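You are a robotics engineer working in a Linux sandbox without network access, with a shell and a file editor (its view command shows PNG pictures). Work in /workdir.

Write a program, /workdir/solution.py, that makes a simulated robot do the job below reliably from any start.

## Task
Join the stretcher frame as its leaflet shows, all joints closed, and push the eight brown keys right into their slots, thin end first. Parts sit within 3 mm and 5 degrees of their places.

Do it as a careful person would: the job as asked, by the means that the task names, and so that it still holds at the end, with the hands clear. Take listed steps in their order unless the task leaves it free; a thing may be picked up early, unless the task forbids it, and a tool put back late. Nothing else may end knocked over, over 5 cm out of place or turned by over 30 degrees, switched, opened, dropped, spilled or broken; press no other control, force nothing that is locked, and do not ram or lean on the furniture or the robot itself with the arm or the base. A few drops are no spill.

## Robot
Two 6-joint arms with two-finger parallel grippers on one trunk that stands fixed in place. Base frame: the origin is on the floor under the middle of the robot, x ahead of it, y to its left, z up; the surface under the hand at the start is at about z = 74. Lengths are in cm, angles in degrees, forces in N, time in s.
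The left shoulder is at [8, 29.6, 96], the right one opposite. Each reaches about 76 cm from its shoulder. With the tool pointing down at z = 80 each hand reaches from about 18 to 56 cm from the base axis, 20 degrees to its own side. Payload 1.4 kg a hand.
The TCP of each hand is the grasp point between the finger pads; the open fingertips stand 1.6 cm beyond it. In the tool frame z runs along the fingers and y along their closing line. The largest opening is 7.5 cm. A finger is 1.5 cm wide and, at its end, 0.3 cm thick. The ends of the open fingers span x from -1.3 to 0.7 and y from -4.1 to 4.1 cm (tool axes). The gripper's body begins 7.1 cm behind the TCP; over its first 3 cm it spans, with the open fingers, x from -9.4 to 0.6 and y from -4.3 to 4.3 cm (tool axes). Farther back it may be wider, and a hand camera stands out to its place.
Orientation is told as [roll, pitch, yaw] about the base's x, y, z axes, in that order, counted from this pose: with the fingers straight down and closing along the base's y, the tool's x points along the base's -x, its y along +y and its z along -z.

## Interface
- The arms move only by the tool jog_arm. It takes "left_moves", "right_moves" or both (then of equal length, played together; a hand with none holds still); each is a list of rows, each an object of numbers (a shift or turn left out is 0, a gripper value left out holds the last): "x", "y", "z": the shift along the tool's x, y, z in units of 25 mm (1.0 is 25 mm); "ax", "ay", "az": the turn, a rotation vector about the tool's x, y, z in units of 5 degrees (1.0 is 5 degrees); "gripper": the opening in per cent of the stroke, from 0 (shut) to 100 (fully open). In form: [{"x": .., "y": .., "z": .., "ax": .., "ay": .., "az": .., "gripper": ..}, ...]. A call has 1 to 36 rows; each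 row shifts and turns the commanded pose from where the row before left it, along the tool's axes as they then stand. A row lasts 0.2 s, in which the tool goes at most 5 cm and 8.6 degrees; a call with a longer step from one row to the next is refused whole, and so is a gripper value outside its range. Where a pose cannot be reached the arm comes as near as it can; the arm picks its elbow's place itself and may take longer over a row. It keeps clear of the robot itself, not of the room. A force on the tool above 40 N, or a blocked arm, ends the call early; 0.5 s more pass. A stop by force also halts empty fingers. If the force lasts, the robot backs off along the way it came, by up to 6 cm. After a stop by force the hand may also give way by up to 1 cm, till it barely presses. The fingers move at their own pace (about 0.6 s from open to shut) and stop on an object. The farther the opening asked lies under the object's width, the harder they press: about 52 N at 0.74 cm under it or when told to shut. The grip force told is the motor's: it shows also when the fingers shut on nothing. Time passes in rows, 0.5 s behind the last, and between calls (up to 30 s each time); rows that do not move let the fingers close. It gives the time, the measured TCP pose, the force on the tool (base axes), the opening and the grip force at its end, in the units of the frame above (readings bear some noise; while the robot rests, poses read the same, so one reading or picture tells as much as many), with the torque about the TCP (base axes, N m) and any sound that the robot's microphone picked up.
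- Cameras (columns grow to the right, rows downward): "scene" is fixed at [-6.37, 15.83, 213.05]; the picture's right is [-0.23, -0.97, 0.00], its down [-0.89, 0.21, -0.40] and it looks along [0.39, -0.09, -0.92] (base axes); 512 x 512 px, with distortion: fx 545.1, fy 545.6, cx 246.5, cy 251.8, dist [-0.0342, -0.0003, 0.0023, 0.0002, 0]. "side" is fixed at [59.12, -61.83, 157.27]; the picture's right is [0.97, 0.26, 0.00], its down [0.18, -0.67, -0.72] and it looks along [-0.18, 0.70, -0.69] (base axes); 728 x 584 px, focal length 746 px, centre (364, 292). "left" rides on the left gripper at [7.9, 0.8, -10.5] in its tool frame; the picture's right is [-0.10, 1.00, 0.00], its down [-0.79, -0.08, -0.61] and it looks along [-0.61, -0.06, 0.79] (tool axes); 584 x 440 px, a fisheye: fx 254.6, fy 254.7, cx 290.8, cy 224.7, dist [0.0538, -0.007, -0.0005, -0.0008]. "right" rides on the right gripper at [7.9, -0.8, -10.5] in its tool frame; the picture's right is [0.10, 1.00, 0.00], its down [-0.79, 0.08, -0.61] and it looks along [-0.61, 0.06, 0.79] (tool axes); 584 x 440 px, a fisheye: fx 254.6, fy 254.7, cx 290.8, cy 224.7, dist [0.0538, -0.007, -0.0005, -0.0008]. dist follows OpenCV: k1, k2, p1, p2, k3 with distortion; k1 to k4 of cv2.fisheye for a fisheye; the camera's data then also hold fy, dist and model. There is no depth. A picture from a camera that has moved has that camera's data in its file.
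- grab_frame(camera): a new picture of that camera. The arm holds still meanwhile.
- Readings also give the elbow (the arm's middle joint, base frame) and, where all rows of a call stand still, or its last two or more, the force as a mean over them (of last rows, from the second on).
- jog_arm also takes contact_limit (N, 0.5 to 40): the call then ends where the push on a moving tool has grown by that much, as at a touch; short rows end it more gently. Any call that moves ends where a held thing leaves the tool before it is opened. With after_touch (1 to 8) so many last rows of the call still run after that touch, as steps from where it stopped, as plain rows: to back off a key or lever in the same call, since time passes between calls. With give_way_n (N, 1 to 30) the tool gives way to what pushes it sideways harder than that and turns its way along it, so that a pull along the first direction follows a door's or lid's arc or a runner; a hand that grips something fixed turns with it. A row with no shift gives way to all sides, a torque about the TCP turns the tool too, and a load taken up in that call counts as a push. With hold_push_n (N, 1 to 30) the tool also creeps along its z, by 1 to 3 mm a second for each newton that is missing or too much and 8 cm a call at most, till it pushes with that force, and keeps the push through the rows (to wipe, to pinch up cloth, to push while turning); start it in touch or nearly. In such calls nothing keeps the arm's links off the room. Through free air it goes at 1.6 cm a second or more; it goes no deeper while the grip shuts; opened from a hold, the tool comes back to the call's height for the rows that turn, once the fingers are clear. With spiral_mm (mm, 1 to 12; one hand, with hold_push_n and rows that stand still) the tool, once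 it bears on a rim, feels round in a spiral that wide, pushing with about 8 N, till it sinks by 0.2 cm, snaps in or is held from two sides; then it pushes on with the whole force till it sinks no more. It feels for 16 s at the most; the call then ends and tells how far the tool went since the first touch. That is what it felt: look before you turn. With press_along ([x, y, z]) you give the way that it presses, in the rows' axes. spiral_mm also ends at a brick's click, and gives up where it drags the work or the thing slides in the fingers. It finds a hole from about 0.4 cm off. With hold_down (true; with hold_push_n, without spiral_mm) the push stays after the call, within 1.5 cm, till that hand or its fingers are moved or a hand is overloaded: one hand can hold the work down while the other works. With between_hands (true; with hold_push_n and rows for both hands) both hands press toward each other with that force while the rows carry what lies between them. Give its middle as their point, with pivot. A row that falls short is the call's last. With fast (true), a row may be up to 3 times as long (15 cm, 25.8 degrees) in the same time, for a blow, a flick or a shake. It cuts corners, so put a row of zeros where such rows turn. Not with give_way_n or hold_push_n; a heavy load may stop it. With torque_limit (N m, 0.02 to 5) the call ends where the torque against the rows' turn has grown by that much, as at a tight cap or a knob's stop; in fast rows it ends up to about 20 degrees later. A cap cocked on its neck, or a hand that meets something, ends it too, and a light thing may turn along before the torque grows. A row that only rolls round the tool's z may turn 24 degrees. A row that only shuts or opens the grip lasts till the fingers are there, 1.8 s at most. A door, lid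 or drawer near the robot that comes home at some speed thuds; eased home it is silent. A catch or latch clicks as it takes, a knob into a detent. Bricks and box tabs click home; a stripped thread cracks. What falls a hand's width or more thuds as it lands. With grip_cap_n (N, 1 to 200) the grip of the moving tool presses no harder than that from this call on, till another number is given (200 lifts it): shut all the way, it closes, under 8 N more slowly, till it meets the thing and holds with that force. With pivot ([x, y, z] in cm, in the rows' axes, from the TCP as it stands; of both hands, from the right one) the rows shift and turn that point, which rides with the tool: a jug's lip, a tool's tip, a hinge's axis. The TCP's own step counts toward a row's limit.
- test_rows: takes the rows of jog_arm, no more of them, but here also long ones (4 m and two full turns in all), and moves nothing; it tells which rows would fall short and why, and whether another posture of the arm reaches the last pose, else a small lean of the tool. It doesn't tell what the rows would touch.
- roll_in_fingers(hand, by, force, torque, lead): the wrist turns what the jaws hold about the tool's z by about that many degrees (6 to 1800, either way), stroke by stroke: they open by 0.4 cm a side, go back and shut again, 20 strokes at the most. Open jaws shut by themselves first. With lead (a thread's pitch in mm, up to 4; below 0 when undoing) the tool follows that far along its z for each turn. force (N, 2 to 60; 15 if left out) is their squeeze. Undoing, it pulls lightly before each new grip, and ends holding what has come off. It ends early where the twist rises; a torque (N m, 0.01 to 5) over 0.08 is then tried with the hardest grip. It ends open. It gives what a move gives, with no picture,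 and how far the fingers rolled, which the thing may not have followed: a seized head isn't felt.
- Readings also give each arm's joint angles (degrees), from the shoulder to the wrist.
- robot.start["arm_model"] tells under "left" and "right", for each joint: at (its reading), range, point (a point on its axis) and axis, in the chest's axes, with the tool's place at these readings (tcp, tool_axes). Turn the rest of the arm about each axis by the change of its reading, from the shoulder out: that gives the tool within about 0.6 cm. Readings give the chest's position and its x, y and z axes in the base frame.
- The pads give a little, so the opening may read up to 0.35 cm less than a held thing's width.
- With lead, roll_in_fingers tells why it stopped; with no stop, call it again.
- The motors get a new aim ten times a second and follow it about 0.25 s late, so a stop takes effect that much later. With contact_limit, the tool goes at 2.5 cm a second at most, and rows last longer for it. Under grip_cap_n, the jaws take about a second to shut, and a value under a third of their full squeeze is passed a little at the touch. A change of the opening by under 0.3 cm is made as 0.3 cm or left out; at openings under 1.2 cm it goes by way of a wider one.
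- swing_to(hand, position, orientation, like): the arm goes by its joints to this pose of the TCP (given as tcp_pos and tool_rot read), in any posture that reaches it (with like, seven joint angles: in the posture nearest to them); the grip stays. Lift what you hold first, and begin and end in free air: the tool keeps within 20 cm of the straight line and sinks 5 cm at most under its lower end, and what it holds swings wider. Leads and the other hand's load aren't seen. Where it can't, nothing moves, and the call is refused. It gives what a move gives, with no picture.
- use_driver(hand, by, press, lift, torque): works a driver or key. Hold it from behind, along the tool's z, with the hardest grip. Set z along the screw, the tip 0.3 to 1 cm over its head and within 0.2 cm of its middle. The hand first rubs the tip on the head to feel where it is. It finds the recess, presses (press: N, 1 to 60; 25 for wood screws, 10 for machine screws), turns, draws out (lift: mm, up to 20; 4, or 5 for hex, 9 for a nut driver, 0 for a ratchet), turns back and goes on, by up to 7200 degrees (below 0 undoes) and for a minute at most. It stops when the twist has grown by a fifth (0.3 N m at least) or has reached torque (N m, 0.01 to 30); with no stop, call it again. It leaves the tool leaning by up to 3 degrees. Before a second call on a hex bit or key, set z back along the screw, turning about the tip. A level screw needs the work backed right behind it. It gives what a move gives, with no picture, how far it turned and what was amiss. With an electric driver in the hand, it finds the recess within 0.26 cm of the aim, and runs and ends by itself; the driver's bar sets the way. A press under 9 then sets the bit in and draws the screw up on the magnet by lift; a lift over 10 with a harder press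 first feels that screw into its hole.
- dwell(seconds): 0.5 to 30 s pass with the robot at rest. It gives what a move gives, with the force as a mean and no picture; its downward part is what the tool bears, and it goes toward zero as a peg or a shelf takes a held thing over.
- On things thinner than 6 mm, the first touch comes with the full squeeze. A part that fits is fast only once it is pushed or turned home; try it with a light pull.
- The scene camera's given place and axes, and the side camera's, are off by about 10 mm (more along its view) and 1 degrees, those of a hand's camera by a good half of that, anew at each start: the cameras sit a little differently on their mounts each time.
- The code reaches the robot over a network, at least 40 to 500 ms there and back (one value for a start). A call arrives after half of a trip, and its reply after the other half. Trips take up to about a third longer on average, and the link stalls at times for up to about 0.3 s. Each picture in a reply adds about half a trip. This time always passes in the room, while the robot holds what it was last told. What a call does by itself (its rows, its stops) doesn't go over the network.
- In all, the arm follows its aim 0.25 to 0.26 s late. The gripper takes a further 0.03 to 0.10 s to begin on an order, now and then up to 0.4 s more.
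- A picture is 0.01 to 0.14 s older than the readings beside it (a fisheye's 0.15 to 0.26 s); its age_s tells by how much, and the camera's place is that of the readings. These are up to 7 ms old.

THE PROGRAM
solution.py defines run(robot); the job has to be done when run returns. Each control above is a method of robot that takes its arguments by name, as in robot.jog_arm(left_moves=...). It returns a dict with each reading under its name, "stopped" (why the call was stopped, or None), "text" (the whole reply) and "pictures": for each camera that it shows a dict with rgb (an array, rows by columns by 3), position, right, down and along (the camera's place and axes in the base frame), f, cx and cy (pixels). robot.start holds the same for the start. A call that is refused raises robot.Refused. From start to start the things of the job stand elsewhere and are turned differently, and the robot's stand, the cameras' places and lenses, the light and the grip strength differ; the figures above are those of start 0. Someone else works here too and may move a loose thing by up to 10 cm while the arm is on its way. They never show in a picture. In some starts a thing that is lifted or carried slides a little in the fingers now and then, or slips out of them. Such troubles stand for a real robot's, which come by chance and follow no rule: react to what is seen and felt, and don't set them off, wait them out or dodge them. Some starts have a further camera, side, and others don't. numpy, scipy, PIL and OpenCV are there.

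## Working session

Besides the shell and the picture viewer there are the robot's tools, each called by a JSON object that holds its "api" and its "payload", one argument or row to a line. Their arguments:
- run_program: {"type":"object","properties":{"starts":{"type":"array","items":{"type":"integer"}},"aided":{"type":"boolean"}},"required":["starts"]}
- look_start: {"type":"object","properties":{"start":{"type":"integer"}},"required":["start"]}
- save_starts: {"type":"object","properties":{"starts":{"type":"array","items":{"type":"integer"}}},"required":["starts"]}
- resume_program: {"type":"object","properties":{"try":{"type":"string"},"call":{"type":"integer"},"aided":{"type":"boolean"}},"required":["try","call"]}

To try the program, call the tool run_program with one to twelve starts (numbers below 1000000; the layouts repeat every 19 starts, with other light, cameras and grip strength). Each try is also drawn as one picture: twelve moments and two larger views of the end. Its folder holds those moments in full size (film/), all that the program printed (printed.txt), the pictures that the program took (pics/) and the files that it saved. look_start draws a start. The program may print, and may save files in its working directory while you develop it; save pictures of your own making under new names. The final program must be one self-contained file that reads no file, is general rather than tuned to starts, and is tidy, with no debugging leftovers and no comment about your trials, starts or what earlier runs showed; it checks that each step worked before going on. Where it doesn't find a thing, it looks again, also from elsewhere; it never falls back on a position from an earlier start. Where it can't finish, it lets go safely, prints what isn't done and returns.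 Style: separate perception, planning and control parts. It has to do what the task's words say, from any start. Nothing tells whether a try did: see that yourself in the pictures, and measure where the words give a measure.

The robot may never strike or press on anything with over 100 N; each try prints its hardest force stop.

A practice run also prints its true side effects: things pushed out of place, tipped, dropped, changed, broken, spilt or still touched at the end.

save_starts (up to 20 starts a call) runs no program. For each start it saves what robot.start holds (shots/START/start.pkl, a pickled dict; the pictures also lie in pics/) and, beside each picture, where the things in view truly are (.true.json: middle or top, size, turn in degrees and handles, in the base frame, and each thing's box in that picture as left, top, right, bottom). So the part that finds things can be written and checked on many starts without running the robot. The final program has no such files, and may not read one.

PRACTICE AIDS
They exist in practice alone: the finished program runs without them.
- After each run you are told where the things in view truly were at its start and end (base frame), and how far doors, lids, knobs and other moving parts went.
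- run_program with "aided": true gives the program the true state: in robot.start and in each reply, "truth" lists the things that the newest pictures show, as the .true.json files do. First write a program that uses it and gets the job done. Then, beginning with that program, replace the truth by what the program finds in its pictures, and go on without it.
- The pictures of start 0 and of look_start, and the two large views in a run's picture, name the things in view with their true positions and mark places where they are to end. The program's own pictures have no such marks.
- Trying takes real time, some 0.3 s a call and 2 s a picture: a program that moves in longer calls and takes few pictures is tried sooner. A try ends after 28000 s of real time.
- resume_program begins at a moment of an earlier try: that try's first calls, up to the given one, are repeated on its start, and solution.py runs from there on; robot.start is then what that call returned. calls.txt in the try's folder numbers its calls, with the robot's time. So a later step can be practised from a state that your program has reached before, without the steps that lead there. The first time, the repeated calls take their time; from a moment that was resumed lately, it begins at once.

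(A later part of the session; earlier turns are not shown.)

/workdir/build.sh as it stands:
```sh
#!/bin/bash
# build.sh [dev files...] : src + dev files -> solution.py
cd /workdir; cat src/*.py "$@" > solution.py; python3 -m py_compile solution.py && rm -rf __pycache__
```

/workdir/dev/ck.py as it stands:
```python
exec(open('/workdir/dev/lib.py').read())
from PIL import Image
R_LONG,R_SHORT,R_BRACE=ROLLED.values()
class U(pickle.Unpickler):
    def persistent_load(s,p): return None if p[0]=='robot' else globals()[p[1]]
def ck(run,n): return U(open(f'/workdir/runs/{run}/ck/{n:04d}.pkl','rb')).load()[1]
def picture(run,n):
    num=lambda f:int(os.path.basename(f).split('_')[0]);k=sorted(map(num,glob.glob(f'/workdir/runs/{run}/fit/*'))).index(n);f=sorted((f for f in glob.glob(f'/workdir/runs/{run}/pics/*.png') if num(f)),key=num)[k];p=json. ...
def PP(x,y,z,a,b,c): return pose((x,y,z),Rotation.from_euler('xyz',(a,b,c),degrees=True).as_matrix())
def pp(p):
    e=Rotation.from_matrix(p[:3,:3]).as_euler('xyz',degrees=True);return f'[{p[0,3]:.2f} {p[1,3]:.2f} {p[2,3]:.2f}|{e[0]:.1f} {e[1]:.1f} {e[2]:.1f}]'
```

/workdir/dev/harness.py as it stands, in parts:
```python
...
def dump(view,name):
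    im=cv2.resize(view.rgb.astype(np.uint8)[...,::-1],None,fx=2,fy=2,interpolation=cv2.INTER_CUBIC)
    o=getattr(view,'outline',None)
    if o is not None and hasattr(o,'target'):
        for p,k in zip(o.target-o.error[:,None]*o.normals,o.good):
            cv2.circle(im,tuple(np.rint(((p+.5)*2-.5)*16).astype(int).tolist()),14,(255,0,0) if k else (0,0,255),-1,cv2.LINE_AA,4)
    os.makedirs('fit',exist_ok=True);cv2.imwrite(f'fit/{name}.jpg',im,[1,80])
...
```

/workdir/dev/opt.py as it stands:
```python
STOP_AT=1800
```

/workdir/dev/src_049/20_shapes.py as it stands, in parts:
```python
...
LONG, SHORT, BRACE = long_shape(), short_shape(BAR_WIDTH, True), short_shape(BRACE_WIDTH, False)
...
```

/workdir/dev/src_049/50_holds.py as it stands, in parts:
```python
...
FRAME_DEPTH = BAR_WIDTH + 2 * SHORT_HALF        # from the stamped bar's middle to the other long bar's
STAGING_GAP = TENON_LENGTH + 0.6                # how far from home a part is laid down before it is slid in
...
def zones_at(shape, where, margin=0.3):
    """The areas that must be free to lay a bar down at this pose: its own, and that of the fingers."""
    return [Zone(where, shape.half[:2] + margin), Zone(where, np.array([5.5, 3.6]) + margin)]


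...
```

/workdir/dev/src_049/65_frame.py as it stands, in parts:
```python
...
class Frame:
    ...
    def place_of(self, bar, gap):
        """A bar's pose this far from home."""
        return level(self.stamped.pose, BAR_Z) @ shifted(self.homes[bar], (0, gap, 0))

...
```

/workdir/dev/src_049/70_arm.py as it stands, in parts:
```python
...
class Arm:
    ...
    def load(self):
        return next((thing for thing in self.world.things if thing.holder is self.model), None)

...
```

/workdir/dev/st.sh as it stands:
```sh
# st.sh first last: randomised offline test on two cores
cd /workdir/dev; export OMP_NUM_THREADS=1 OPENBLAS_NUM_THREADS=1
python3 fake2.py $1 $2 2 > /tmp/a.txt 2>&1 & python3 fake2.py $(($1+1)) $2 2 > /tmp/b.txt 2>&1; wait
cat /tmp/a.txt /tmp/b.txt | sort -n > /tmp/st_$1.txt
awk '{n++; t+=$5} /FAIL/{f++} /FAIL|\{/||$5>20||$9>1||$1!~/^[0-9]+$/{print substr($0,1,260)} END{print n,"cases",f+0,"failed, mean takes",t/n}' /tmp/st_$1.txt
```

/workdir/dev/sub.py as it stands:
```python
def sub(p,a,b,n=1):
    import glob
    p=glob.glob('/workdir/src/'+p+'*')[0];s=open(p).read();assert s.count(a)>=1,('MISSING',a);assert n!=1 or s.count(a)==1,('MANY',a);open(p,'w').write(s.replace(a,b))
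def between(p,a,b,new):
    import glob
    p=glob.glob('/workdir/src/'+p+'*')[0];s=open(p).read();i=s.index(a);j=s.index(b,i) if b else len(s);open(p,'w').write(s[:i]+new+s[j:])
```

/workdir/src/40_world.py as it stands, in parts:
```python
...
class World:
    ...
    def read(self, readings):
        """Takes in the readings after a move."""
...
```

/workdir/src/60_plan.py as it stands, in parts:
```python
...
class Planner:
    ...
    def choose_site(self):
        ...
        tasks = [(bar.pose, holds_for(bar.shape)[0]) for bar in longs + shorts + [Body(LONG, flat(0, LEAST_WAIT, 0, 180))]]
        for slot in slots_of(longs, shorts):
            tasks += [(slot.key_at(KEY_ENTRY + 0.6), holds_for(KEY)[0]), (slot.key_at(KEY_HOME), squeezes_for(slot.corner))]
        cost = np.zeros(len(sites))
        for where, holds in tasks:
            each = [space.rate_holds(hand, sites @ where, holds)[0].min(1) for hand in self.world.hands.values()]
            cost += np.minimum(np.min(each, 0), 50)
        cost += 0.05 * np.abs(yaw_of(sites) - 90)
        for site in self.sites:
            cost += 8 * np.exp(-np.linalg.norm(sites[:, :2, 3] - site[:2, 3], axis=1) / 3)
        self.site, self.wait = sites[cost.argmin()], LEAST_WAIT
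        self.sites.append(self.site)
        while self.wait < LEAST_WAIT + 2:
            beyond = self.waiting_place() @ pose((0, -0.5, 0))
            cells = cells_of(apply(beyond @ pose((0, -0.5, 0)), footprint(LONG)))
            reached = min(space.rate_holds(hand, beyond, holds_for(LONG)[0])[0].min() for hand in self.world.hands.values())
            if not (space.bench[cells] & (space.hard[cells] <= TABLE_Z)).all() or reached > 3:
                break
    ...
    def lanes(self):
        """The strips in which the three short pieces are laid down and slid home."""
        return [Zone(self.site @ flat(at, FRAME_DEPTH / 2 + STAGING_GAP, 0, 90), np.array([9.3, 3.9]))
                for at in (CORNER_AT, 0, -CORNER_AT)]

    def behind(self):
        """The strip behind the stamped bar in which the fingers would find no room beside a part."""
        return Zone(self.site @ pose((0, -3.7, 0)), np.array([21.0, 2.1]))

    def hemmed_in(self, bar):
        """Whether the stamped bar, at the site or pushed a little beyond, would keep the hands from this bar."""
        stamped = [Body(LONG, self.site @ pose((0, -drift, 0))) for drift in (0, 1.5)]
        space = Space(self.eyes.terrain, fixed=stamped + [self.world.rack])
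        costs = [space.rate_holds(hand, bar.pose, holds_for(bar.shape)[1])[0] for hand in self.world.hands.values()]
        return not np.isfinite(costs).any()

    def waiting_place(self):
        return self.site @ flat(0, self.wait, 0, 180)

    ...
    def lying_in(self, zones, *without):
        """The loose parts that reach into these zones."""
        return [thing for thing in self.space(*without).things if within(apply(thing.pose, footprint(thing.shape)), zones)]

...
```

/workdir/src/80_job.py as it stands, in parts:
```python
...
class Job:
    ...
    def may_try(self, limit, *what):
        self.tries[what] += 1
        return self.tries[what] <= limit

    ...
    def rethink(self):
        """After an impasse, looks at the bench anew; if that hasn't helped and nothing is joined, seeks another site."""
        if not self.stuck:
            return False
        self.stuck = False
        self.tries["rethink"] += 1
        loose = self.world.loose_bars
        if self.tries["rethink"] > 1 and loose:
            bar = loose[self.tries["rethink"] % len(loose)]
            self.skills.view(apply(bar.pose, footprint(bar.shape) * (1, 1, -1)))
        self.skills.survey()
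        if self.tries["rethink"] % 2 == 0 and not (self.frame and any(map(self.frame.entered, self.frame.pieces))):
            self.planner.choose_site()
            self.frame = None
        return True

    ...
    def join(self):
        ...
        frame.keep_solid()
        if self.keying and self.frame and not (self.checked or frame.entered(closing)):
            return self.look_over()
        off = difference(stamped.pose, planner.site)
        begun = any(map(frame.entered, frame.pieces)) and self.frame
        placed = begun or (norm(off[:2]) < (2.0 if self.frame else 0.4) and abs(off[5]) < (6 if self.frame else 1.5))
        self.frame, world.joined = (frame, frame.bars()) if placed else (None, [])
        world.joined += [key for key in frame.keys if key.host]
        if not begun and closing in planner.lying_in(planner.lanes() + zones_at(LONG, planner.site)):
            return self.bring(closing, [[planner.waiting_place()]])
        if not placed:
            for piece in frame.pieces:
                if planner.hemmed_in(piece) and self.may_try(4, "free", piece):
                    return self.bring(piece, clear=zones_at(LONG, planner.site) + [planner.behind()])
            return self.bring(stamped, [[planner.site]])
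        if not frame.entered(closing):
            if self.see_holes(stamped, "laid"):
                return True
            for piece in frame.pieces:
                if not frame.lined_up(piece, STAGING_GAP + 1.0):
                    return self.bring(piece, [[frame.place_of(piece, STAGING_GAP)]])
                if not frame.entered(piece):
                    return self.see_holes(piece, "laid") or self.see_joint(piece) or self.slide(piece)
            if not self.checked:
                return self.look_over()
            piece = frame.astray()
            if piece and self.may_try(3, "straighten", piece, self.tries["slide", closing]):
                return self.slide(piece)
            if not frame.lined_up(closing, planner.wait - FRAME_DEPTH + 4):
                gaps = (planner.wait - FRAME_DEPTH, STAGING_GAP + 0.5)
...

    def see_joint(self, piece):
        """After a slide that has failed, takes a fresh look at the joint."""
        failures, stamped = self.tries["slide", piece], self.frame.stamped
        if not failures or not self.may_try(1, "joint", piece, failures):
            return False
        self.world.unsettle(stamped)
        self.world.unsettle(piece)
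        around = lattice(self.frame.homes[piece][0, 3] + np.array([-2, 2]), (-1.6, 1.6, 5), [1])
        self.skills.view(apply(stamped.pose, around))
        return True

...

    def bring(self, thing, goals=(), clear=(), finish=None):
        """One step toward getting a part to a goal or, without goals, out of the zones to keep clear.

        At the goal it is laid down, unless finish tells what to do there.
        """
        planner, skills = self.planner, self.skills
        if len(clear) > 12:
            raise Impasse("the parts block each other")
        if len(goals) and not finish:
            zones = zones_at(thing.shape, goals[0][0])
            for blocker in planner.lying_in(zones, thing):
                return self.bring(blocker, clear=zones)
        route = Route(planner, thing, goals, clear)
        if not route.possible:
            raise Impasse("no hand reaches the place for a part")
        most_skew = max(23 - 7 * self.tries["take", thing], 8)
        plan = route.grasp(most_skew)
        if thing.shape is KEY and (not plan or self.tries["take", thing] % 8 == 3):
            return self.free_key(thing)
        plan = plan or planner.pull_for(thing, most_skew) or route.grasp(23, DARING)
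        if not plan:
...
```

View /workdir/pics/m.png

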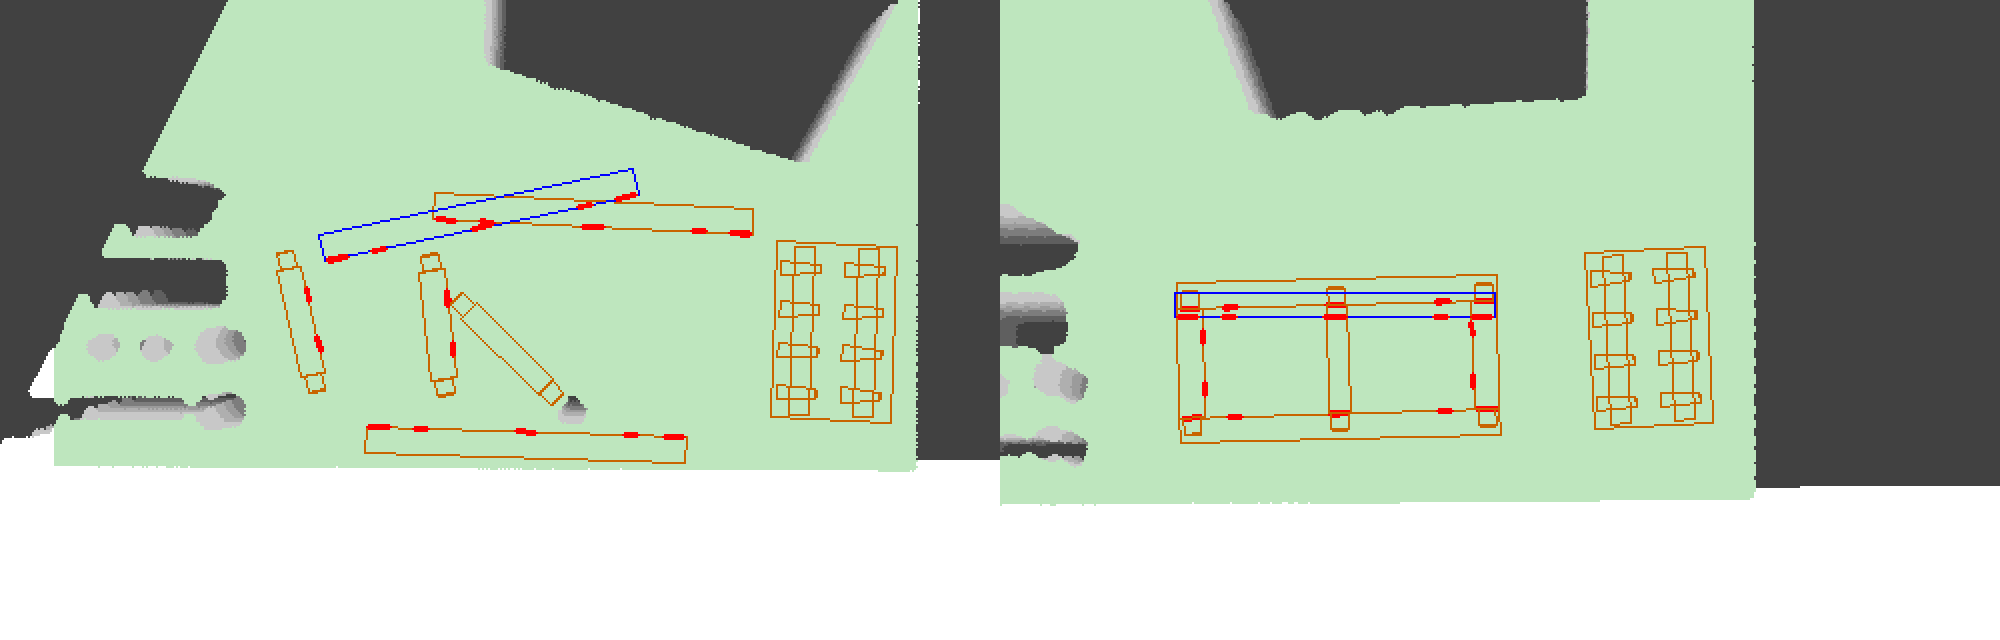

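```bash
cd /workdir && python3 - <<'E'
exec(open('dev/sub.py').read())
sub('80','''        if not begun and closing in planner.lying_in(planner.lanes() + zones_at(LONG, planner.site)):
            return self.bring(closing, [[planner.waiting_place()]])
        if not placed:
            for piece in frame.pieces:
                if planner.hemmed_in(piece) and self.may_try(4, "free", piece):
                    return self.bring(piece, clear=zones_at(LONG, planner.site) + [planner.behind()])
            return self.bring(stamped, [[planner.site]])
''','''        if not placed:
            return self.lay_stamped(frame)
''')
sub('80','''                    return self.bring(piece, [[frame.place_of(piece, STAGING_GAP)]])
''','''                    return self.stage(piece)
''')
sub('80','''    def see_joint(self, piece):''','''    def lay_stamped(self, frame):
        """Lays the stamped bar at the site, once the other bars lie where it will not be in their way."""
        planner = self.planner
        zones = zones_at(LONG, planner.site)
        if frame.closing in planner.lying_in(planner.lanes() + zones):
            return self.bring(frame.closing, [[planner.waiting_place()]])
        for bar in frame.homes:
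            if planner.hemmed_in(bar) and self.may_try(4, "free", bar):
                return self.bring(bar, [[planner.waiting_place()]] * (bar is frame.closing), zones + [planner.behind()])
        return self.bring(frame.stamped, [[planner.site]])

    def stage(self, piece):
        """Lays a piece before its mortise in the stamped bar; the other long bar has to wait beyond it."""
        frame, place = self.frame, self.frame.place_of(piece, STAGING_GAP)
        if frame.closing in self.planner.lying_in(zones_at(piece.shape, place, 0.2)):
            return self.bring(frame.closing, [[frame.place_of(frame.closing, self.planner.wait - FRAME_DEPTH + 0.1)]])
        return self.bring(piece, [[place]], ignored=[frame.closing])

    def see_joint(self, piece):''')
sub('80','''def bring(self, thing, goals=(), clear=(), finish=None):''','''def bring(self, thing, goals=(), clear=(), finish=None, ignored=()):''')
sub('80','planner.lying_in(zones, thing):\n                return self.bring(blocker, clear=zones)\n        route','planner.lying_in(zones, thing, *ignored):\n                return self.bring(blocker, clear=zones)\n        route')
sub('80','''        """After an impasse, looks at the bench anew; if that hasn't helped and nothing is joined, seeks another site."""''','''        """After an impasse, looks at the bench anew and, while nothing is joined, chooses the site again."""''')
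sub('80','''        if self.tries["rethink"] % 2 == 0 and not (self.frame and any(map(self.frame.entered, self.frame.pieces))):
''','''        if not (self.frame and any(map(self.frame.entered, self.frame.pieces))):
''')
sub('60','''        for site in self.sites:
            cost += 8''','''        for site in self.sites[1:]:     # the first choice may have rested on a faulty map; later ones aren't made again
            cost += 8''')
E
grep -n "def g(\|bring" dev/harness.py; cd dev; python3 fake2.py 32 | tail -1
```

```text
12:        def g(**k):
59:            def g(self,*a,**k):
64:trace_calls(Job,['bring','close_up'],' ')
32 054_start5016 ok takes 14 pulls 0 sites 1 16s  
```

```bash
cd /workdir && python3 - <<'E'
exec(open('dev/sub.py').read())
sub('80','zones_at(piece.shape, place, 0.2)','zones_at(piece.shape, place)')
sub('80',', ignored=[frame.closing])',')')
sub('80',', finish=None, ignored=()):',', finish=None):')
sub('80','thing, *ignored):','thing):')
E
python3 - <<'E'
import json
f='/workdir/dev/firsts.json';a=json.load(open(f));json.dump([x for x in a if '5053' not in x[0]],open(f,'w'))
E
cd dev; (bash st.sh 100 300 > /tmp/st.out 2>&1 &); sleep 570; cat /tmp/a.txt /tmp/b.txt | awk '/FAIL|\{/||$5>19||$9>1{print substr($0,1,220)} END{print NR}'
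```

```text
110 048_start80 ok takes 21 pulls 0 sites 1 30s  
120 054_start5061 ok takes 20 pulls 0 sites 1 32s  
140 038_start62 ok takes 21 pulls 2 sites 1 26s  
115 054_start5011 ok takes 22 pulls 0 sites 1 30s  
125 054_start85 ok takes 21 pulls 0 sites 1 31s  
155 048_start86 ok takes 20 pulls 0 sites 1 27s  
62
```

```bash
cd /workdir && ./build.sh dev/harness.py dev/opt.py; rm -rf dev/src_055; cp -r src dev/src_055; python3 -m pyflakes solution.py 2>/dev/null | head
```

```text
(no output)
```

{"api": "run_program", "payload": {
  "starts": [85,5053,5086,88,90,91,92,93,94,95,96,97]
}}

```text
start 85: the program ran to its end; ended at 2004 s after 1073 calls; force stops 0; side effects: none; picture: runs/055_start85/film.png
truly, at the start (base frame, cm): stamped stretcher bar middle [64.3, 7.3, 75.7], turned 91.0 degrees; long stretcher bar middle [31.5, 17.7, 75.7], turned 93.0 degrees; short stretcher bar middle [47.3, 15.2, 75.7], turned 73.0 degrees; short stretcher bar middle [43.2, 47.9, 75.7], turned 102.0 degrees; cross brace middle [57.3, 39.2, 75.7], turned 76.0 degrees; canvas key middle [33.5, -15.3, 75.9], turned -174.0 degrees; canvas key middle [34.4, -23.3, 75.9], turned -174.0 degrees; canvas key middle [38.7, -14.8, 75.9], turned -174.0 degrees; canvas key middle [39.5, -22.8, 75.9], turned -174.0 degrees; canvas key middle [43.9, -14.3, 75.9], turned -174.0 degrees; canvas key middle [44.7, -22.2, 75.9], turned -174.0 degrees; canvas key middle [49.1, -13.7, 75.9], turned -174.0 degrees; canvas key middle [49.9, -21.7, 75.9], turned -174.0 degrees; key rest middle [41.7, -19.0, 74.8], turned -84.0 degrees; green small tube middle [49.4, -40.4, 75.4], turned -90.0 degrees; black small tube middle [54.6, -40.4, 75.4], turned -90.0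 degrees
truly, at the end (base frame, cm): stamped stretcher bar middle [50.9, 28.6, 75.7], turned -88.0 degrees; long stretcher bar middle [34.0, 27.8, 75.7], turned 92.0 degrees; short stretcher bar middle [41.7, 46.6, 75.7], turned -88.0 degrees; short stretcher bar middle [43.3, 9.8, 75.7], turned 92.0 degrees; cross brace middle [42.5, 28.2, 75.7], turned 92.0 degrees; canvas key middle [35.2, 41.1, 75.7], turned 92.0 degrees; canvas key middle [45.0, 45.0, 75.7], turned 2.0 degrees; canvas key middle [36.3, 14.7, 75.7], turned 92.0 degrees; canvas key middle [38.6, 44.7, 75.7], turned 3.0 degrees; canvas key middle [49.8, 15.3, 75.7], turned -88.0 degrees; canvas key middle [40.0, 11.4, 75.7], turned -178.0 degrees; canvas key middle [48.7, 41.7, 75.7], turned -87.0 degrees; canvas key middle [46.4, 11.7, 75.7], turned -177.0 degrees; dipper cup middle [34.0, 56.5, 75.7], turned 90.0 degrees; dipper cup middle [42.0, 56.5, 75.7], turned 90.0 degrees; head rail middle [34.0, 68.5, 74.6], turned -90.0 degrees

start 5053: the program ran to its end; ended at 1923 s after 996 calls; force stops 0; side effects: none; picture: runs/055_start5053/film.png
truly, at the start (base frame, cm): stamped stretcher bar middle [63.5, -4.3, 75.7], turned -92.0 degrees; long stretcher bar middle [35.0, -2.9, 75.7], turned 90.0 degrees; short stretcher bar middle [49.5, 15.1, 75.7], turned -83.0 degrees; short stretcher bar middle [56.2, 28.8, 75.7], turned 161.0 degrees; cross brace middle [52.3, -0.8, 75.7], turned -39.0 degrees; canvas key middle [41.3, -29.8, 75.9], turned 178.0 degrees; canvas key middle [41.0, -37.8, 75.9], turned 178.0 degrees; canvas key middle [46.5, -30.0, 75.9], turned 178.0 degrees; canvas key middle [46.2, -38.0, 75.9], turned 178.0 degrees; canvas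 key middle [51.7, -30.1, 75.9], turned 178.0 degrees; canvas key middle [51.4, -38.1, 75.9], turned 178.0 degrees; canvas key middle [56.9, -30.3, 75.9], turned 178.0 degrees; canvas key middle [56.6, -38.3, 75.9], turned 178.0 degrees; key rest middle [48.9, -34.5, 74.8], turned -92.0 degrees; green small tube middle [54.4, -55.4, 75.4], turned -90.0 degrees; paint box middle [53.8, -62.0, 75.3], turned -90.0 degrees
truly, at the end (base frame, cm): stamped stretcher bar middle [58.3, 0.2, 75.7], turned -89.0 degrees; long stretcher bar middle [41.4, -0.3, 75.7], turned 91.0 degrees; short stretcher bar middle [49.4, 18.4, 75.7], turned -89.0 degrees; short stretcher bar middle [50.3, -18.4, 75.7], turned 91.0 degrees; cross brace middle [49.9, 0.0, 75.7], turned 91.0 degrees; canvas key middle [43.5, -13.5, 75.7], turned 91.0 degrees; canvas key middle [46.3, 16.6, 75.7], turned 2.0 degrees; canvas key middle [42.9, 12.9, 75.7], turned 91.0 degrees; canvas key middle [47.1, -16.8, 75.7], turned -179.0 degrees; canvas key middle [56.2, 13.3, 75.7], turned -89.0 degrees; canvas key middle [53.5, -16.6, 75.7], turned -177.0 degrees; canvas key middle [56.8, -13.1, 75.7], turned -88.0 degrees; canvas key middle [52.6, 16.7, 75.7], turned 1.0 degrees; head rail middle [39.0, 53.5, 74.6], turned -90.0 degrees; dipper cup middle [39.0, 41.5, 75.7], turned 90.0 degrees; star knob middle [46.5, 50.0, 74.7], turned 90.0 degrees

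start 5086: the program ran to its end; ended at 1777 s after 926 calls; force stops 0; side effects: none; picture: runs/055_start5086/film.png
truly, at the start (base frame, cm): stamped stretcher bar middle [67.3, -15.2, 75.7], turned 90.0 degrees; long stretcher bar middle [35.2, -0.3, 75.7], turned 90.0 degrees; short stretcher bar middle [50.1, 33.5, 75.7], turned -10.0 degrees; short stretcher bar middle [45.3, -0.6, 75.7], turned 30.0 degrees; cross brace middle [63.2, 32.3, 75.7], turned 8.0 degrees; canvas key middle [44.4, -23.0, 75.9], turned 176.0 degrees; canvas key middle [43.9, -31.0, 75.9], turned 176.0 degrees; canvas key middle [49.6, -23.4, 75.9], turned 176.0 degrees; canvas key middle [49.1, -31.4, 75.9], turned 176.0 degrees; canvas key middle [54.8, -23.8, 75.9], turned 176.0 degrees; canvas key middle [54.2, -31.8, 75.9], turned 176.0 degrees; canvas key middle [60.0, -24.1, 75.9], turned 176.0 degrees; canvas key middle [59.4, -32.1, 75.9], turned 176.0 degrees; dipper cup middle [39.0, 46.5, 75.7], turned 90.0 degrees; dipper cup middle [47.0, 46.5, 75.7], turned 90.0 degrees; head rail middle [39.0, 58.5, 74.6], turned -90.0 degrees
truly, at the end (base frame, cm): stamped stretcher bar middle [56.7, 5.3, 75.7], turned -86.0 degrees; long stretcher bar middle [39.8, 4.1, 75.7], turned 94.0 degrees; short stretcher bar middle [46.9, 23.0, 75.7], turned -86.0 degrees; short stretcher bar middle [49.7, -13.7, 75.7], turned 94.0 degrees; cross brace middle [48.3, 4.7, 75.7], turned 94.0 degrees; canvas key middle [42.5, -8.9, 75.7], turned 95.0 degrees; canvas key middle [46.4, -12.2, 75.7], turned -177.0 degrees; canvas key middle [54.0, 18.3, 75.7], turned -86.0 degrees; canvas key middle [52.8, -11.7, 75.7], turned -175.0 degrees; canvas key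 middle [55.9, -8.0, 75.7], turned -86.0 degrees; canvas key middle [43.8, 21.1, 75.7], turned 5.0 degrees; canvas key middle [40.5, 17.4, 75.7], turned 94.0 degrees; canvas key middle [50.1, 21.6, 75.7], turned 4.0 degrees; dipper cup middle [39.0, 46.5, 75.7], turned 90.0 degrees; head rail middle [39.0, 58.5, 74.6], turned -90.0 degrees; star knob middle [46.5, 55.0, 74.7], turned 90.0 degrees

start 88: the program ran to its end; ended at 2071 s after 1031 calls; force stops 0; side effects: none; picture: runs/055_start88/film.png
truly, at the start (base frame, cm): stamped stretcher bar middle [55.9, 17.9, 75.7], turned -94.0 degrees; long stretcher bar middle [27.6, 24.7, 75.7], turned 90.0 degrees; short stretcher bar middle [40.8, 21.0, 75.7], turned -65.0 degrees; short stretcher bar middle [49.5, 51.7, 75.7], turned 121.0 degrees; cross brace middle [40.7, 37.6, 75.7], turned 101.0 degrees; canvas key middle [40.6, -10.8, 75.9], turned 180.0 degrees; canvas key middle [40.6, -18.8, 75.9], turned 180.0 degrees; canvas key middle [45.8, -10.8, 75.9], turned 180.0 degrees; canvas key middle [45.8, -18.8, 75.9], turned 180.0 degrees; canvas key middle [51.0, -10.9, 75.9], turned 180.0 degrees; canvas key middle [51.0, -18.9, 75.9], turned 180.0 degrees; canvas key middle [56.2, -10.9, 75.9], turned 180.0 degrees; canvas key middle [56.2, -18.9, 75.9], turned 180.0 degrees; paint box middle [43.8, -42.0, 75.3], turned -90.0 degrees; yellow small tube middle [44.4, -48.6, 75.4], turned 90.0 degrees; green small tube middle [44.4, -35.4, 75.4], turned -90.0 degrees
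truly, at the end (base frame, cm): stamped stretcher bar middle [46.1, 18.5, 75.7], turned -87.0 degrees; long stretcher bar middle [29.3, 17.7, 75.7], turned 92.0 degrees; short stretcher bar middle [38.5, -0.3, 75.7], turned 92.0 degrees; short stretcher bar middle [36.9, 36.5, 75.7], turned -87.0 degrees; cross brace middle [37.7, 18.1, 75.7], turned 93.0 degrees; canvas key middle [43.8, 31.6, 75.7], turned -88.0 degrees; canvas key middle [41.6, 1.6, 75.7], turned -178.0 degrees; canvas key middle [45.0, 5.3, 75.7], turned -86.0 degrees; canvas key middle [35.2, 1.3, 75.7], turned -179.0 degrees; canvas key middle [31.6, 4.6, 75.7], turned 92.0 degrees; canvas key middle [33.8, 34.6, 75.7], turned 3.0 degrees; canvas key middle [30.4, 31.0, 75.7], turned 92.0 degrees; canvas key middle [40.2, 34.9, 75.7], turned 2.0 degrees; dipper cup middle [29.0, 61.5, 75.7], turned 90.0 degrees; dipper cup middle [37.0, 61.5, 75.7], turned 90.0 degrees; head rail middle [29.0, 73.5, 74.6], turned -90.0 degrees

start 90: the program ran to its end; ended at 1985 s after 1003 calls; force stops 0; side effects: none; picture: runs/055_start90/film.png
truly, at the start (base frame, cm): stamped stretcher bar middle [62.6, 10.1, 75.7], turned -92.0 degrees; long stretcher bar middle [31.0, 9.9, 75.7], turned 92.0 degrees; short stretcher bar middle [47.4, -0.1, 75.7], turned 63.0 degrees; short stretcher bar middle [45.4, 30.0, 75.7], turned 121.0 degrees; cross brace middle [48.4, 19.1, 75.7], turned -100.0 degrees; canvas key middle [39.8, -18.7, 75.9], turned -174.0 degrees; canvas key middle [40.7, -26.7, 75.9], turned -174.0 degrees; canvas key middle [45.0, -18.2, 75.9], turned -174.0 degrees; canvas key middle [45.9, -26.1, 75.9], turned -174.0 degrees; canvas key middle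 [50.2, -17.6, 75.9], turned -174.0 degrees; canvas key middle [51.1, -25.5, 75.9], turned -174.0 degrees; canvas key middle [55.3, -17.0, 75.9], turned -174.0 degrees; canvas key middle [56.2, -24.9, 75.9], turned -174.0 degrees; green small tube middle [49.4, -45.4, 75.4], turned -90.0 degrees; paint box middle [48.8, -52.0, 75.3], turned -90.0 degrees; yellow small tube middle [49.4, -58.6, 75.4], turned 90.0 degrees
truly, at the end (base frame, cm): stamped stretcher bar middle [52.0, 22.4, 75.7], turned -88.0 degrees; long stretcher bar middle [35.1, 21.9, 75.7], turned 92.0 degrees; short stretcher bar middle [44.2, 3.8, 75.7], turned 92.0 degrees; short stretcher bar middle [43.0, 40.5, 75.7], turned -88.0 degrees; cross brace middle [43.6, 22.1, 75.7], turned -88.0 degrees; canvas key middle [36.4, 35.2, 75.7], turned 92.0 degrees; canvas key middle [39.9, 38.7, 75.7], turned 3.0 degrees; canvas key middle [37.2, 8.8, 75.7], turned 91.0 degrees; canvas key middle [40.9, 5.4, 75.7], turned -179.0 degrees; canvas key middle [50.7, 9.1, 75.7], turned -88.0 degrees; canvas key middle [47.3, 5.6, 75.7], turned -178.0 degrees; canvas key middle [49.8, 35.5, 75.7], turned -88.0 degrees; canvas key middle [46.2, 38.9, 75.7], turned 2.0 degrees; dipper cup middle [34.0, 51.5, 75.7], turned 90.0 degrees; head rail middle [34.0, 63.5, 74.6], turned -90.0 degrees; dipper cup middle [42.0, 51.5, 75.7], turned 90.0 degrees

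start 91: the program ran to its end; ended at 1924 s after 1003 calls; force stops 0; side effects: none; picture: runs/055_start91/film.png
truly, at the start (base frame, cm): stamped stretcher bar middle [64.7, 14.9, 75.7], turned -91.0 degrees; long stretcher bar middle [59.1, 28.1, 75.7], turned 92.0 degrees; short stretcher bar middle [38.5, 28.9, 75.7], turned -16.0 degrees; short stretcher bar middle [48.5, 27.8, 75.7], turned 166.0 degrees; cross brace middle [72.9, 24.7, 75.7], turned -177.0 degrees; canvas key middle [38.5, -9.6, 75.9], turned -177.0 degrees; canvas key middle [38.9, -17.6, 75.9], turned -177.0 degrees; canvas key middle [43.7, -9.3, 75.9], turned -177.0 degrees; canvas key middle [44.1, -17.3, 75.9], turned -177.0 degrees; canvas key middle [48.9, -9.0, 75.9], turned -177.0 degrees; canvas key middle [49.3, -17.0, 75.9], turned -177.0 degrees; canvas key middle [54.1, -8.8, 75.9], turned -177.0 degrees; canvas key middle [54.5, -16.8, 75.9], turned -177.0 degrees; key rest middle [46.6, -13.6, 74.8], turned -87.0 degrees; green small tube middle [54.4, -35.4, 75.4], turned -90.0 degrees; black small tube middle [59.6, -35.4, 75.4], turned -90.0 degrees
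truly, at the end (base frame, cm): stamped stretcher bar middle [56.3, 31.1, 75.7], turned -88.0 degrees; long stretcher bar middle [39.4, 30.5, 75.7], turned 92.0 degrees; short stretcher bar middle [48.3, 12.4, 75.7], turned 92.0 degrees; short stretcher bar middle [47.3, 49.2, 75.7], turned -88.0 degrees; cross brace middle [47.8, 30.8, 75.7], turned -88.0 degrees; canvas key middle [40.7, 43.7, 75.7], turned 92.0 degrees; canvas key middle [50.5, 47.6, 75.7], turned 2.0 degrees; canvas key middle [41.5, 17.4, 75.7], turned 92.0 degrees; canvas key middle [44.2, 47.3, 75.7], turned 3.0 degrees; canvas key middle [54.9, 17.8, 75.7], turned -88.0 degrees; canvas key middle [45.1, 14.0, 75.7], turned -179.0 degrees; canvas key middle [54.2, 44.2, 75.7], turned -88.0 degrees; canvas key middle [51.4, 14.3, 75.7], turned -179.0 degrees; dipper cup middle [39.0, 61.5, 75.7], turned 90.0 degrees; head rail middle [39.0, 73.5, 74.6], turned -90.0 degrees; dipper cup middle [47.0, 61.5, 75.7], turned 90.0 degrees

start 92: the program ran to its end; ended at 1833 s after 937 calls; force stops 0; side effects: none; picture: runs/055_start92/film.png
truly, at the start (base frame, cm): stamped stretcher bar middle [70.5, -4.1, 75.7], turned -92.0 degrees; long stretcher bar middle [43.0, -5.2, 75.7], turned -93.0 degrees; short stretcher bar middle [56.1, 21.3, 75.7], turned -161.0 degrees; short stretcher bar middle [54.5, -11.9, 75.7], turned -24.0 degrees; cross brace middle [71.7, 24.3, 75.7], turned -109.0 degrees; canvas key middle [43.4, -30.9, 75.9], turned 178.0 degrees; canvas key middle [43.2, -38.9, 75.9], turned 178.0 degrees; canvas key middle [48.6, -31.0, 75.9], turned 178.0 degrees; canvas key middle [48.4, -39.0, 75.9], turned 178.0 degrees; canvas key middle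 [53.8, -31.2, 75.9], turned 178.0 degrees; canvas key middle [53.6, -39.2, 75.9], turned 178.0 degrees; canvas key middle [59.0, -31.4, 75.9], turned 178.0 degrees; canvas key middle [58.8, -39.4, 75.9], turned 178.0 degrees; key rest middle [51.1, -35.5, 74.8], turned -92.0 degrees; green small tube middle [54.4, -55.4, 75.4], turned -90.0 degrees
truly, at the end (base frame, cm): stamped stretcher bar middle [56.2, -2.7, 75.7], turned -89.0 degrees; long stretcher bar middle [39.3, -2.9, 75.7], turned 91.0 degrees; short stretcher bar middle [47.5, 15.6, 75.7], turned -89.0 degrees; short stretcher bar middle [48.0, -21.2, 75.7], turned 91.0 degrees; cross brace middle [47.7, -2.8, 75.7], turned -89.0 degrees; canvas key middle [41.2, -16.1, 75.7], turned 91.0 degrees; canvas key middle [44.8, -19.5, 75.7], turned -180.0 degrees; canvas key middle [54.6, -15.9, 75.7], turned -89.0 degrees; canvas key middle [44.3, 13.9, 75.7], turned 1.0 degrees; canvas key middle [54.3, 10.5, 75.7], turned -88.0 degrees; canvas key middle [51.1, -19.4, 75.7], turned -177.0 degrees; canvas key middle [40.9, 10.3, 75.7], turned 90.0 degrees; canvas key middle [50.7, 14.0, 75.7], turned -1.0 degrees; head rail middle [39.0, 53.5, 74.6], turned -90.0 degrees; dipper cup middle [39.0, 41.5, 75.7], turned 90.0 degrees; star knob middle [46.5, 50.0, 74.7], turned 90.0 degrees

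start 93: the program ran to its end; ended at 1886 s after 977 calls; force stops 0; side effects: none; picture: runs/055_start93/film.png
truly, at the start (base frame, cm): stamped stretcher bar middle [62.4, 5.4, 75.7], turned -87.0 degrees; long stretcher bar middle [35.7, 7.6, 75.7], turned 83.0 degrees; short stretcher bar middle [40.5, 31.5, 75.7], turned -90.0 degrees; short stretcher bar middle [43.4, 41.1, 75.7], turned 92.0 degrees; cross brace middle [50.8, 18.9, 75.7], turned -159.0 degrees; canvas key middle [38.0, -20.4, 75.9], turned -173.0 degrees; canvas key middle [39.0, -28.3, 75.9], turned -173.0 degrees; canvas key middle [43.2, -19.7, 75.9], turned -173.0 degrees; canvas key middle [44.1, -27.7, 75.9], turned -173.0 degrees; canvas key middle [48.3, -19.1, 75.9], turned -173.0 degrees; canvas key middle [49.3, -27.0, 75.9], turned -173.0 degrees; canvas key middle [53.5, -18.5, 75.9], turned -173.0 degrees; canvas key middle [54.5, -26.4, 75.9], turned -173.0 degrees; green small tube middle [49.4, -45.4, 75.4], turned -90.0 degrees; paint box middle [48.8, -52.0, 75.3], turned -90.0 degrees; yellow small tube middle [49.4, -58.6, 75.4], turned 90.0 degrees
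truly, at the end (base frame, cm): stamped stretcher bar middle [51.2, 23.5, 75.7], turned -89.0 degrees; long stretcher bar middle [34.3, 23.1, 75.7], turned 91.0 degrees; short stretcher bar middle [42.4, 41.7, 75.7], turned -89.0 degrees; short stretcher bar middle [43.2, 4.9, 75.7], turned 91.0 degrees; cross brace middle [42.8, 23.3, 75.7], turned -89.0 degrees; canvas key middle [35.7, 36.3, 75.7], turned 91.0 degrees; canvas key middle [45.6, 40.0, 75.7], turned 1.0 degrees; canvas key middle [36.3, 10.0, 75.7], turned 91.0 degrees; canvas key middle [39.9, 6.5, 75.7], turned -179.0 degrees; canvas key middle [49.8, 10.2, 75.7], turned -89.0 degrees; canvas key middle [46.3, 6.7, 75.7], turned -178.0 degrees; canvas key middle [49.2, 36.6, 75.7], turned -89.0 degrees; canvas key middle [39.3, 39.9, 75.7], turned 2.0 degrees; dipper cup middle [34.0, 51.5, 75.7], turned 90.0 degrees; head rail middle [34.0, 63.5, 74.6], turned -90.0 degrees; dipper cup middle [42.0, 51.5, 75.7], turned 90.0 degrees

start 94: the program ran to its end; ended at 1933 s after 894 calls; force stops 0; side effects: none; picture: runs/055_start94/film.png
truly, at the start (base frame, cm): stamped stretcher bar middle [63.5, -4.3, 75.7], turned -92.0 degrees; long stretcher bar middle [35.0, -2.9, 75.7], turned 90.0 degrees; short stretcher bar middle [49.5, 15.1, 75.7], turned -83.0 degrees; short stretcher bar middle [56.2, 28.8, 75.7], turned 161.0 degrees; cross brace middle [52.3, -0.8, 75.7], turned -39.0 degrees; canvas key middle [41.3, -29.8, 75.9], turned 178.0 degrees; canvas key middle [41.0, -37.8, 75.9], turned 178.0 degrees; canvas key middle [46.5, -30.0, 75.9], turned 178.0 degrees; canvas key middle [46.2, -38.0, 75.9], turned 178.0 degrees; canvas key middle [51.7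, -30.1, 75.9], turned 178.0 degrees; canvas key middle [51.4, -38.1, 75.9], turned 178.0 degrees; canvas key middle [56.9, -30.3, 75.9], turned 178.0 degrees; canvas key middle [56.6, -38.3, 75.9], turned 178.0 degrees; dipper cup middle [39.0, 41.5, 75.7], turned 90.0 degrees; head rail middle [39.0, 53.5, 74.6], turned -90.0 degrees; dipper cup middle [47.0, 41.5, 75.7], turned 90.0 degrees
truly, at the end (base frame, cm): stamped stretcher bar middle [58.0, -1.2, 75.7], turned -90.0 degrees; long stretcher bar middle [41.1, -1.2, 75.7], turned 90.0 degrees; short stretcher bar middle [49.6, 17.2, 75.7], turned -90.0 degrees; short stretcher bar middle [49.6, -19.6, 75.7], turned 90.0 degrees; cross brace middle [49.6, -1.2, 75.7], turned 90.0 degrees; canvas key middle [42.8, 12.0, 75.7], turned 89.0 degrees; canvas key middle [46.4, 15.4, 75.7], turned 1.0 degrees; canvas key middle [42.8, -14.4, 75.7], turned 90.0 degrees; canvas key middle [46.5, -18.0, 75.7], turned 179.0 degrees; canvas key middle [56.3, 11.9, 75.7], turned -91.0 degrees; canvas key middle [52.8, -18.0, 75.7], turned -180.0 degrees; canvas key middle [56.3, -14.4, 75.7], turned -90.0 degrees; canvas key middle [52.8, 15.5, 75.7], turned 0.0 degrees; head rail middle [39.0, 53.5, 74.6], turned -90.0 degrees; dipper cup middle [39.0, 41.5, 75.7], turned 90.0 degrees; star knob middle [46.5, 50.0, 74.7], turned 90.0 degrees

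start 95: the program ran to its end; ended at 1792 s after 1010 calls; force stops 0; side effects: none; picture: runs/055_start95/film.png
truly, at the start (base frame, cm): stamped stretcher bar middle [63.6, 36.6, 75.7], turned -105.0 degrees; long stretcher bar middle [31.4, 15.6, 75.7], turned 93.0 degrees; short stretcher bar middle [50.4, 9.7, 75.7], turned 176.0 degrees; short stretcher bar middle [48.7, 46.9, 75.7], turned -33.0 degrees; cross brace middle [45.0, 23.0, 75.7], turned 84.0 degrees; canvas key middle [39.1, -7.5, 75.9], turned -177.0 degrees; canvas key middle [39.5, -15.5, 75.9], turned -177.0 degrees; canvas key middle [44.3, -7.2, 75.9], turned -177.0 degrees; canvas key middle [44.7, -15.2, 75.9], turned -177.0 degrees; canvas key middle [49.5, -7.0, 75.9], turned -177.0 degrees; canvas key middle [49.9, -14.9, 75.9], turned -177.0 degrees; canvas key middle [54.6, -6.7, 75.9], turned -177.0 degrees; canvas key middle [55.0, -14.7, 75.9], turned -177.0 degrees; paint box middle [48.8, -42.0, 75.3], turned -90.0 degrees; green small tube middle [49.4, -35.4, 75.4], turned -90.0 degrees; yellow small tube middle [49.4, -48.6, 75.4], turned 90.0 degrees
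truly, at the end (base frame, cm): stamped stretcher bar middle [53.8, 26.7, 75.7], turned -94.0 degrees; long stretcher bar middle [37.0, 28.0, 75.7], turned 86.0 degrees; short stretcher bar middle [44.1, 9.0, 75.7], turned 86.0 degrees; short stretcher bar middle [46.9, 45.7, 75.7], turned -94.0 degrees; cross brace middle [45.5, 27.4, 75.7], turned -94.0 degrees; canvas key middle [37.7, 14.7, 75.7], turned 85.0 degrees; canvas key middle [41.0, 10.9, 75.7], turned 174.0 degrees; canvas key middle [39.7, 41.0, 75.7], turned 85.0 degrees; canvas key middle [43.6, 44.2, 75.7], turned -3.0 degrees; canvas key middle [51.1, 13.7, 75.7], turned -95.0 degrees; canvas key middle [47.4, 10.5, 75.7], turned 176.0 degrees; canvas key middle [53.1, 40.0, 75.7], turned -94.0 degrees; canvas key middle [49.9, 43.8, 75.7], turned -4.0 degrees; dipper cup middle [34.0, 61.5, 75.7], turned 90.0 degrees; dipper cup middle [42.0, 61.5, 75.7], turned 90.0 degrees; head rail middle [34.0, 73.5, 74.6], turned -90.0 degrees

start 96: the program did not end by itself; ended at 509 s after 231 calls; force stops 0; side effects: none; picture: runs/055_start96/film.png
truly, at the start (base frame, cm): stamped stretcher bar middle [67.3, 9.3, 75.7], turned 89.0 degrees; long stretcher bar middle [45.0, 16.0, 75.7], turned 68.0 degrees; short stretcher bar middle [73.8, 50.9, 75.7], turned -7.0 degrees; short stretcher bar middle [49.1, 55.6, 75.7], turned 87.0 degrees; cross brace middle [50.2, 43.2, 75.7], turned 89.0 degrees; canvas key middle [39.6, -10.9, 75.9], turned 180.0 degrees; canvas key middle [39.6, -18.9, 75.9], turned 180.0 degrees; canvas key middle [44.8, -10.9, 75.9], turned 180.0 degrees; canvas key middle [44.8, -18.9, 75.9], turned 180.0 degrees; canvas key middle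 [50.0, -10.9, 75.9], turned 180.0 degrees; canvas key middle [50.0, -18.9, 75.9], turned 180.0 degrees; canvas key middle [55.2, -10.9, 75.9], turned 180.0 degrees; canvas key middle [55.2, -18.9, 75.9], turned 180.0 degrees; paint box middle [53.8, -42.0, 75.3], turned -90.0 degrees; yellow small tube middle [54.4, -48.5, 75.4], turned 90.0 degrees; green small tube middle [54.4, -35.4, 75.4], turned -90.0 degrees
truly, at the end (base frame, cm): stamped stretcher bar middle [56.1, 25.2, 75.7], turned -90.0 degrees; long stretcher bar middle [33.6, 25.3, 75.7], turned 90.0 degrees; short stretcher bar middle [45.6, 43.8, 75.7], turned -90.0 degrees; short stretcher bar middle [49.2, 53.6, 75.6], turned -96.0 degrees; cross brace middle [41.9, 49.7, 75.7], turned 90.0 degrees; canvas key middle [39.6, -10.9, 75.9], turned 180.0 degrees; canvas key middle [39.6, -18.9, 75.9], turned 180.0 degrees; canvas key middle [44.8, -10.9, 75.9], turned 180.0 degrees; canvas key middle [44.8, -18.9, 75.9], turned 180.0 degrees; canvas key middle [50.0, -10.9, 75.9], turned 180.0 degrees; canvas key middle [50.0, -18.9, 75.9], turned 180.0 degrees; canvas key middle [55.2, -10.9, 75.9], turned 180.0 degrees; canvas key middle [55.2, -18.9, 75.9], turned 180.0 degrees; dipper cup middle [39.0, 61.5, 75.7], turned 90.0 degrees; dipper cup middle [47.0, 61.5, 75.7], turned 90.0 degrees; head rail middle [39.0, 73.5, 74.6], turned -90.0 degrees

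start 97: the program ran to its end; ended at 1695 s after 927 calls; force stops 0; side effects: none; picture: runs/055_start97/film.png
truly, at the start (base frame, cm): stamped stretcher bar middle [61.9, 2.1, 75.7], turned -91.0 degrees; long stretcher bar middle [34.0, 1.1, 75.7], turned 90.0 degrees; short stretcher bar middle [48.1, -5.4, 75.7], turned 64.0 degrees; short stretcher bar middle [43.1, 34.0, 75.7], turned 103.0 degrees; cross brace middle [64.7, 32.3, 75.7], turned 132.0 degrees; canvas key middle [39.5, -25.9, 75.9], turned -178.0 degrees; canvas key middle [39.7, -33.9, 75.9], turned -178.0 degrees; canvas key middle [44.7, -25.7, 75.9], turned -178.0 degrees; canvas key middle [44.9, -33.7, 75.9], turned -178.0 degrees; canvas key middle [49.9, -25.6, 75.9], turned -178.0 degrees; canvas key middle [50.1, -33.5, 75.9], turned -178.0 degrees; canvas key middle [55.1, -25.4, 75.9], turned -178.0 degrees; canvas key middle [55.3, -33.4, 75.9], turned -178.0 degrees; dipper cup middle [34.0, 46.5, 75.7], turned 90.0 degrees; dipper cup middle [42.0, 46.5, 75.7], turned 90.0 degrees; head rail middle [34.0, 58.5, 74.6], turned -90.0 degrees
truly, at the end (base frame, cm): stamped stretcher bar middle [51.2, 2.6, 75.7], turned -89.0 degrees; long stretcher bar middle [34.3, 2.3, 75.7], turned 91.0 degrees; short stretcher bar middle [43.2, -15.9, 75.7], turned 91.0 degrees; short stretcher bar middle [42.4, 20.9, 75.7], turned -89.0 degrees; cross brace middle [42.8, 2.5, 75.7], turned 91.0 degrees; canvas key middle [36.3, -10.9, 75.7], turned 91.0 degrees; canvas key middle [40.0, -14.3, 75.7], turned 180.0 degrees; canvas key middle [49.7, -10.6, 75.7], turned -88.0 degrees; canvas key middle [46.3, -14.1, 75.7], turned -178.0 degrees; canvas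 key middle [49.2, 15.8, 75.7], turned -89.0 degrees; canvas key middle [39.3, 19.1, 75.7], turned 2.0 degrees; canvas key middle [35.8, 15.5, 75.7], turned 90.0 degrees; canvas key middle [45.6, 19.2, 75.7], turned 1.0 degrees; dipper cup middle [34.0, 46.5, 75.7], turned 90.0 degrees; head rail middle [34.0, 58.5, 74.6], turned -90.0 degrees; star knob middle [41.5, 55.0, 74.7], turned 90.0 degrees
```

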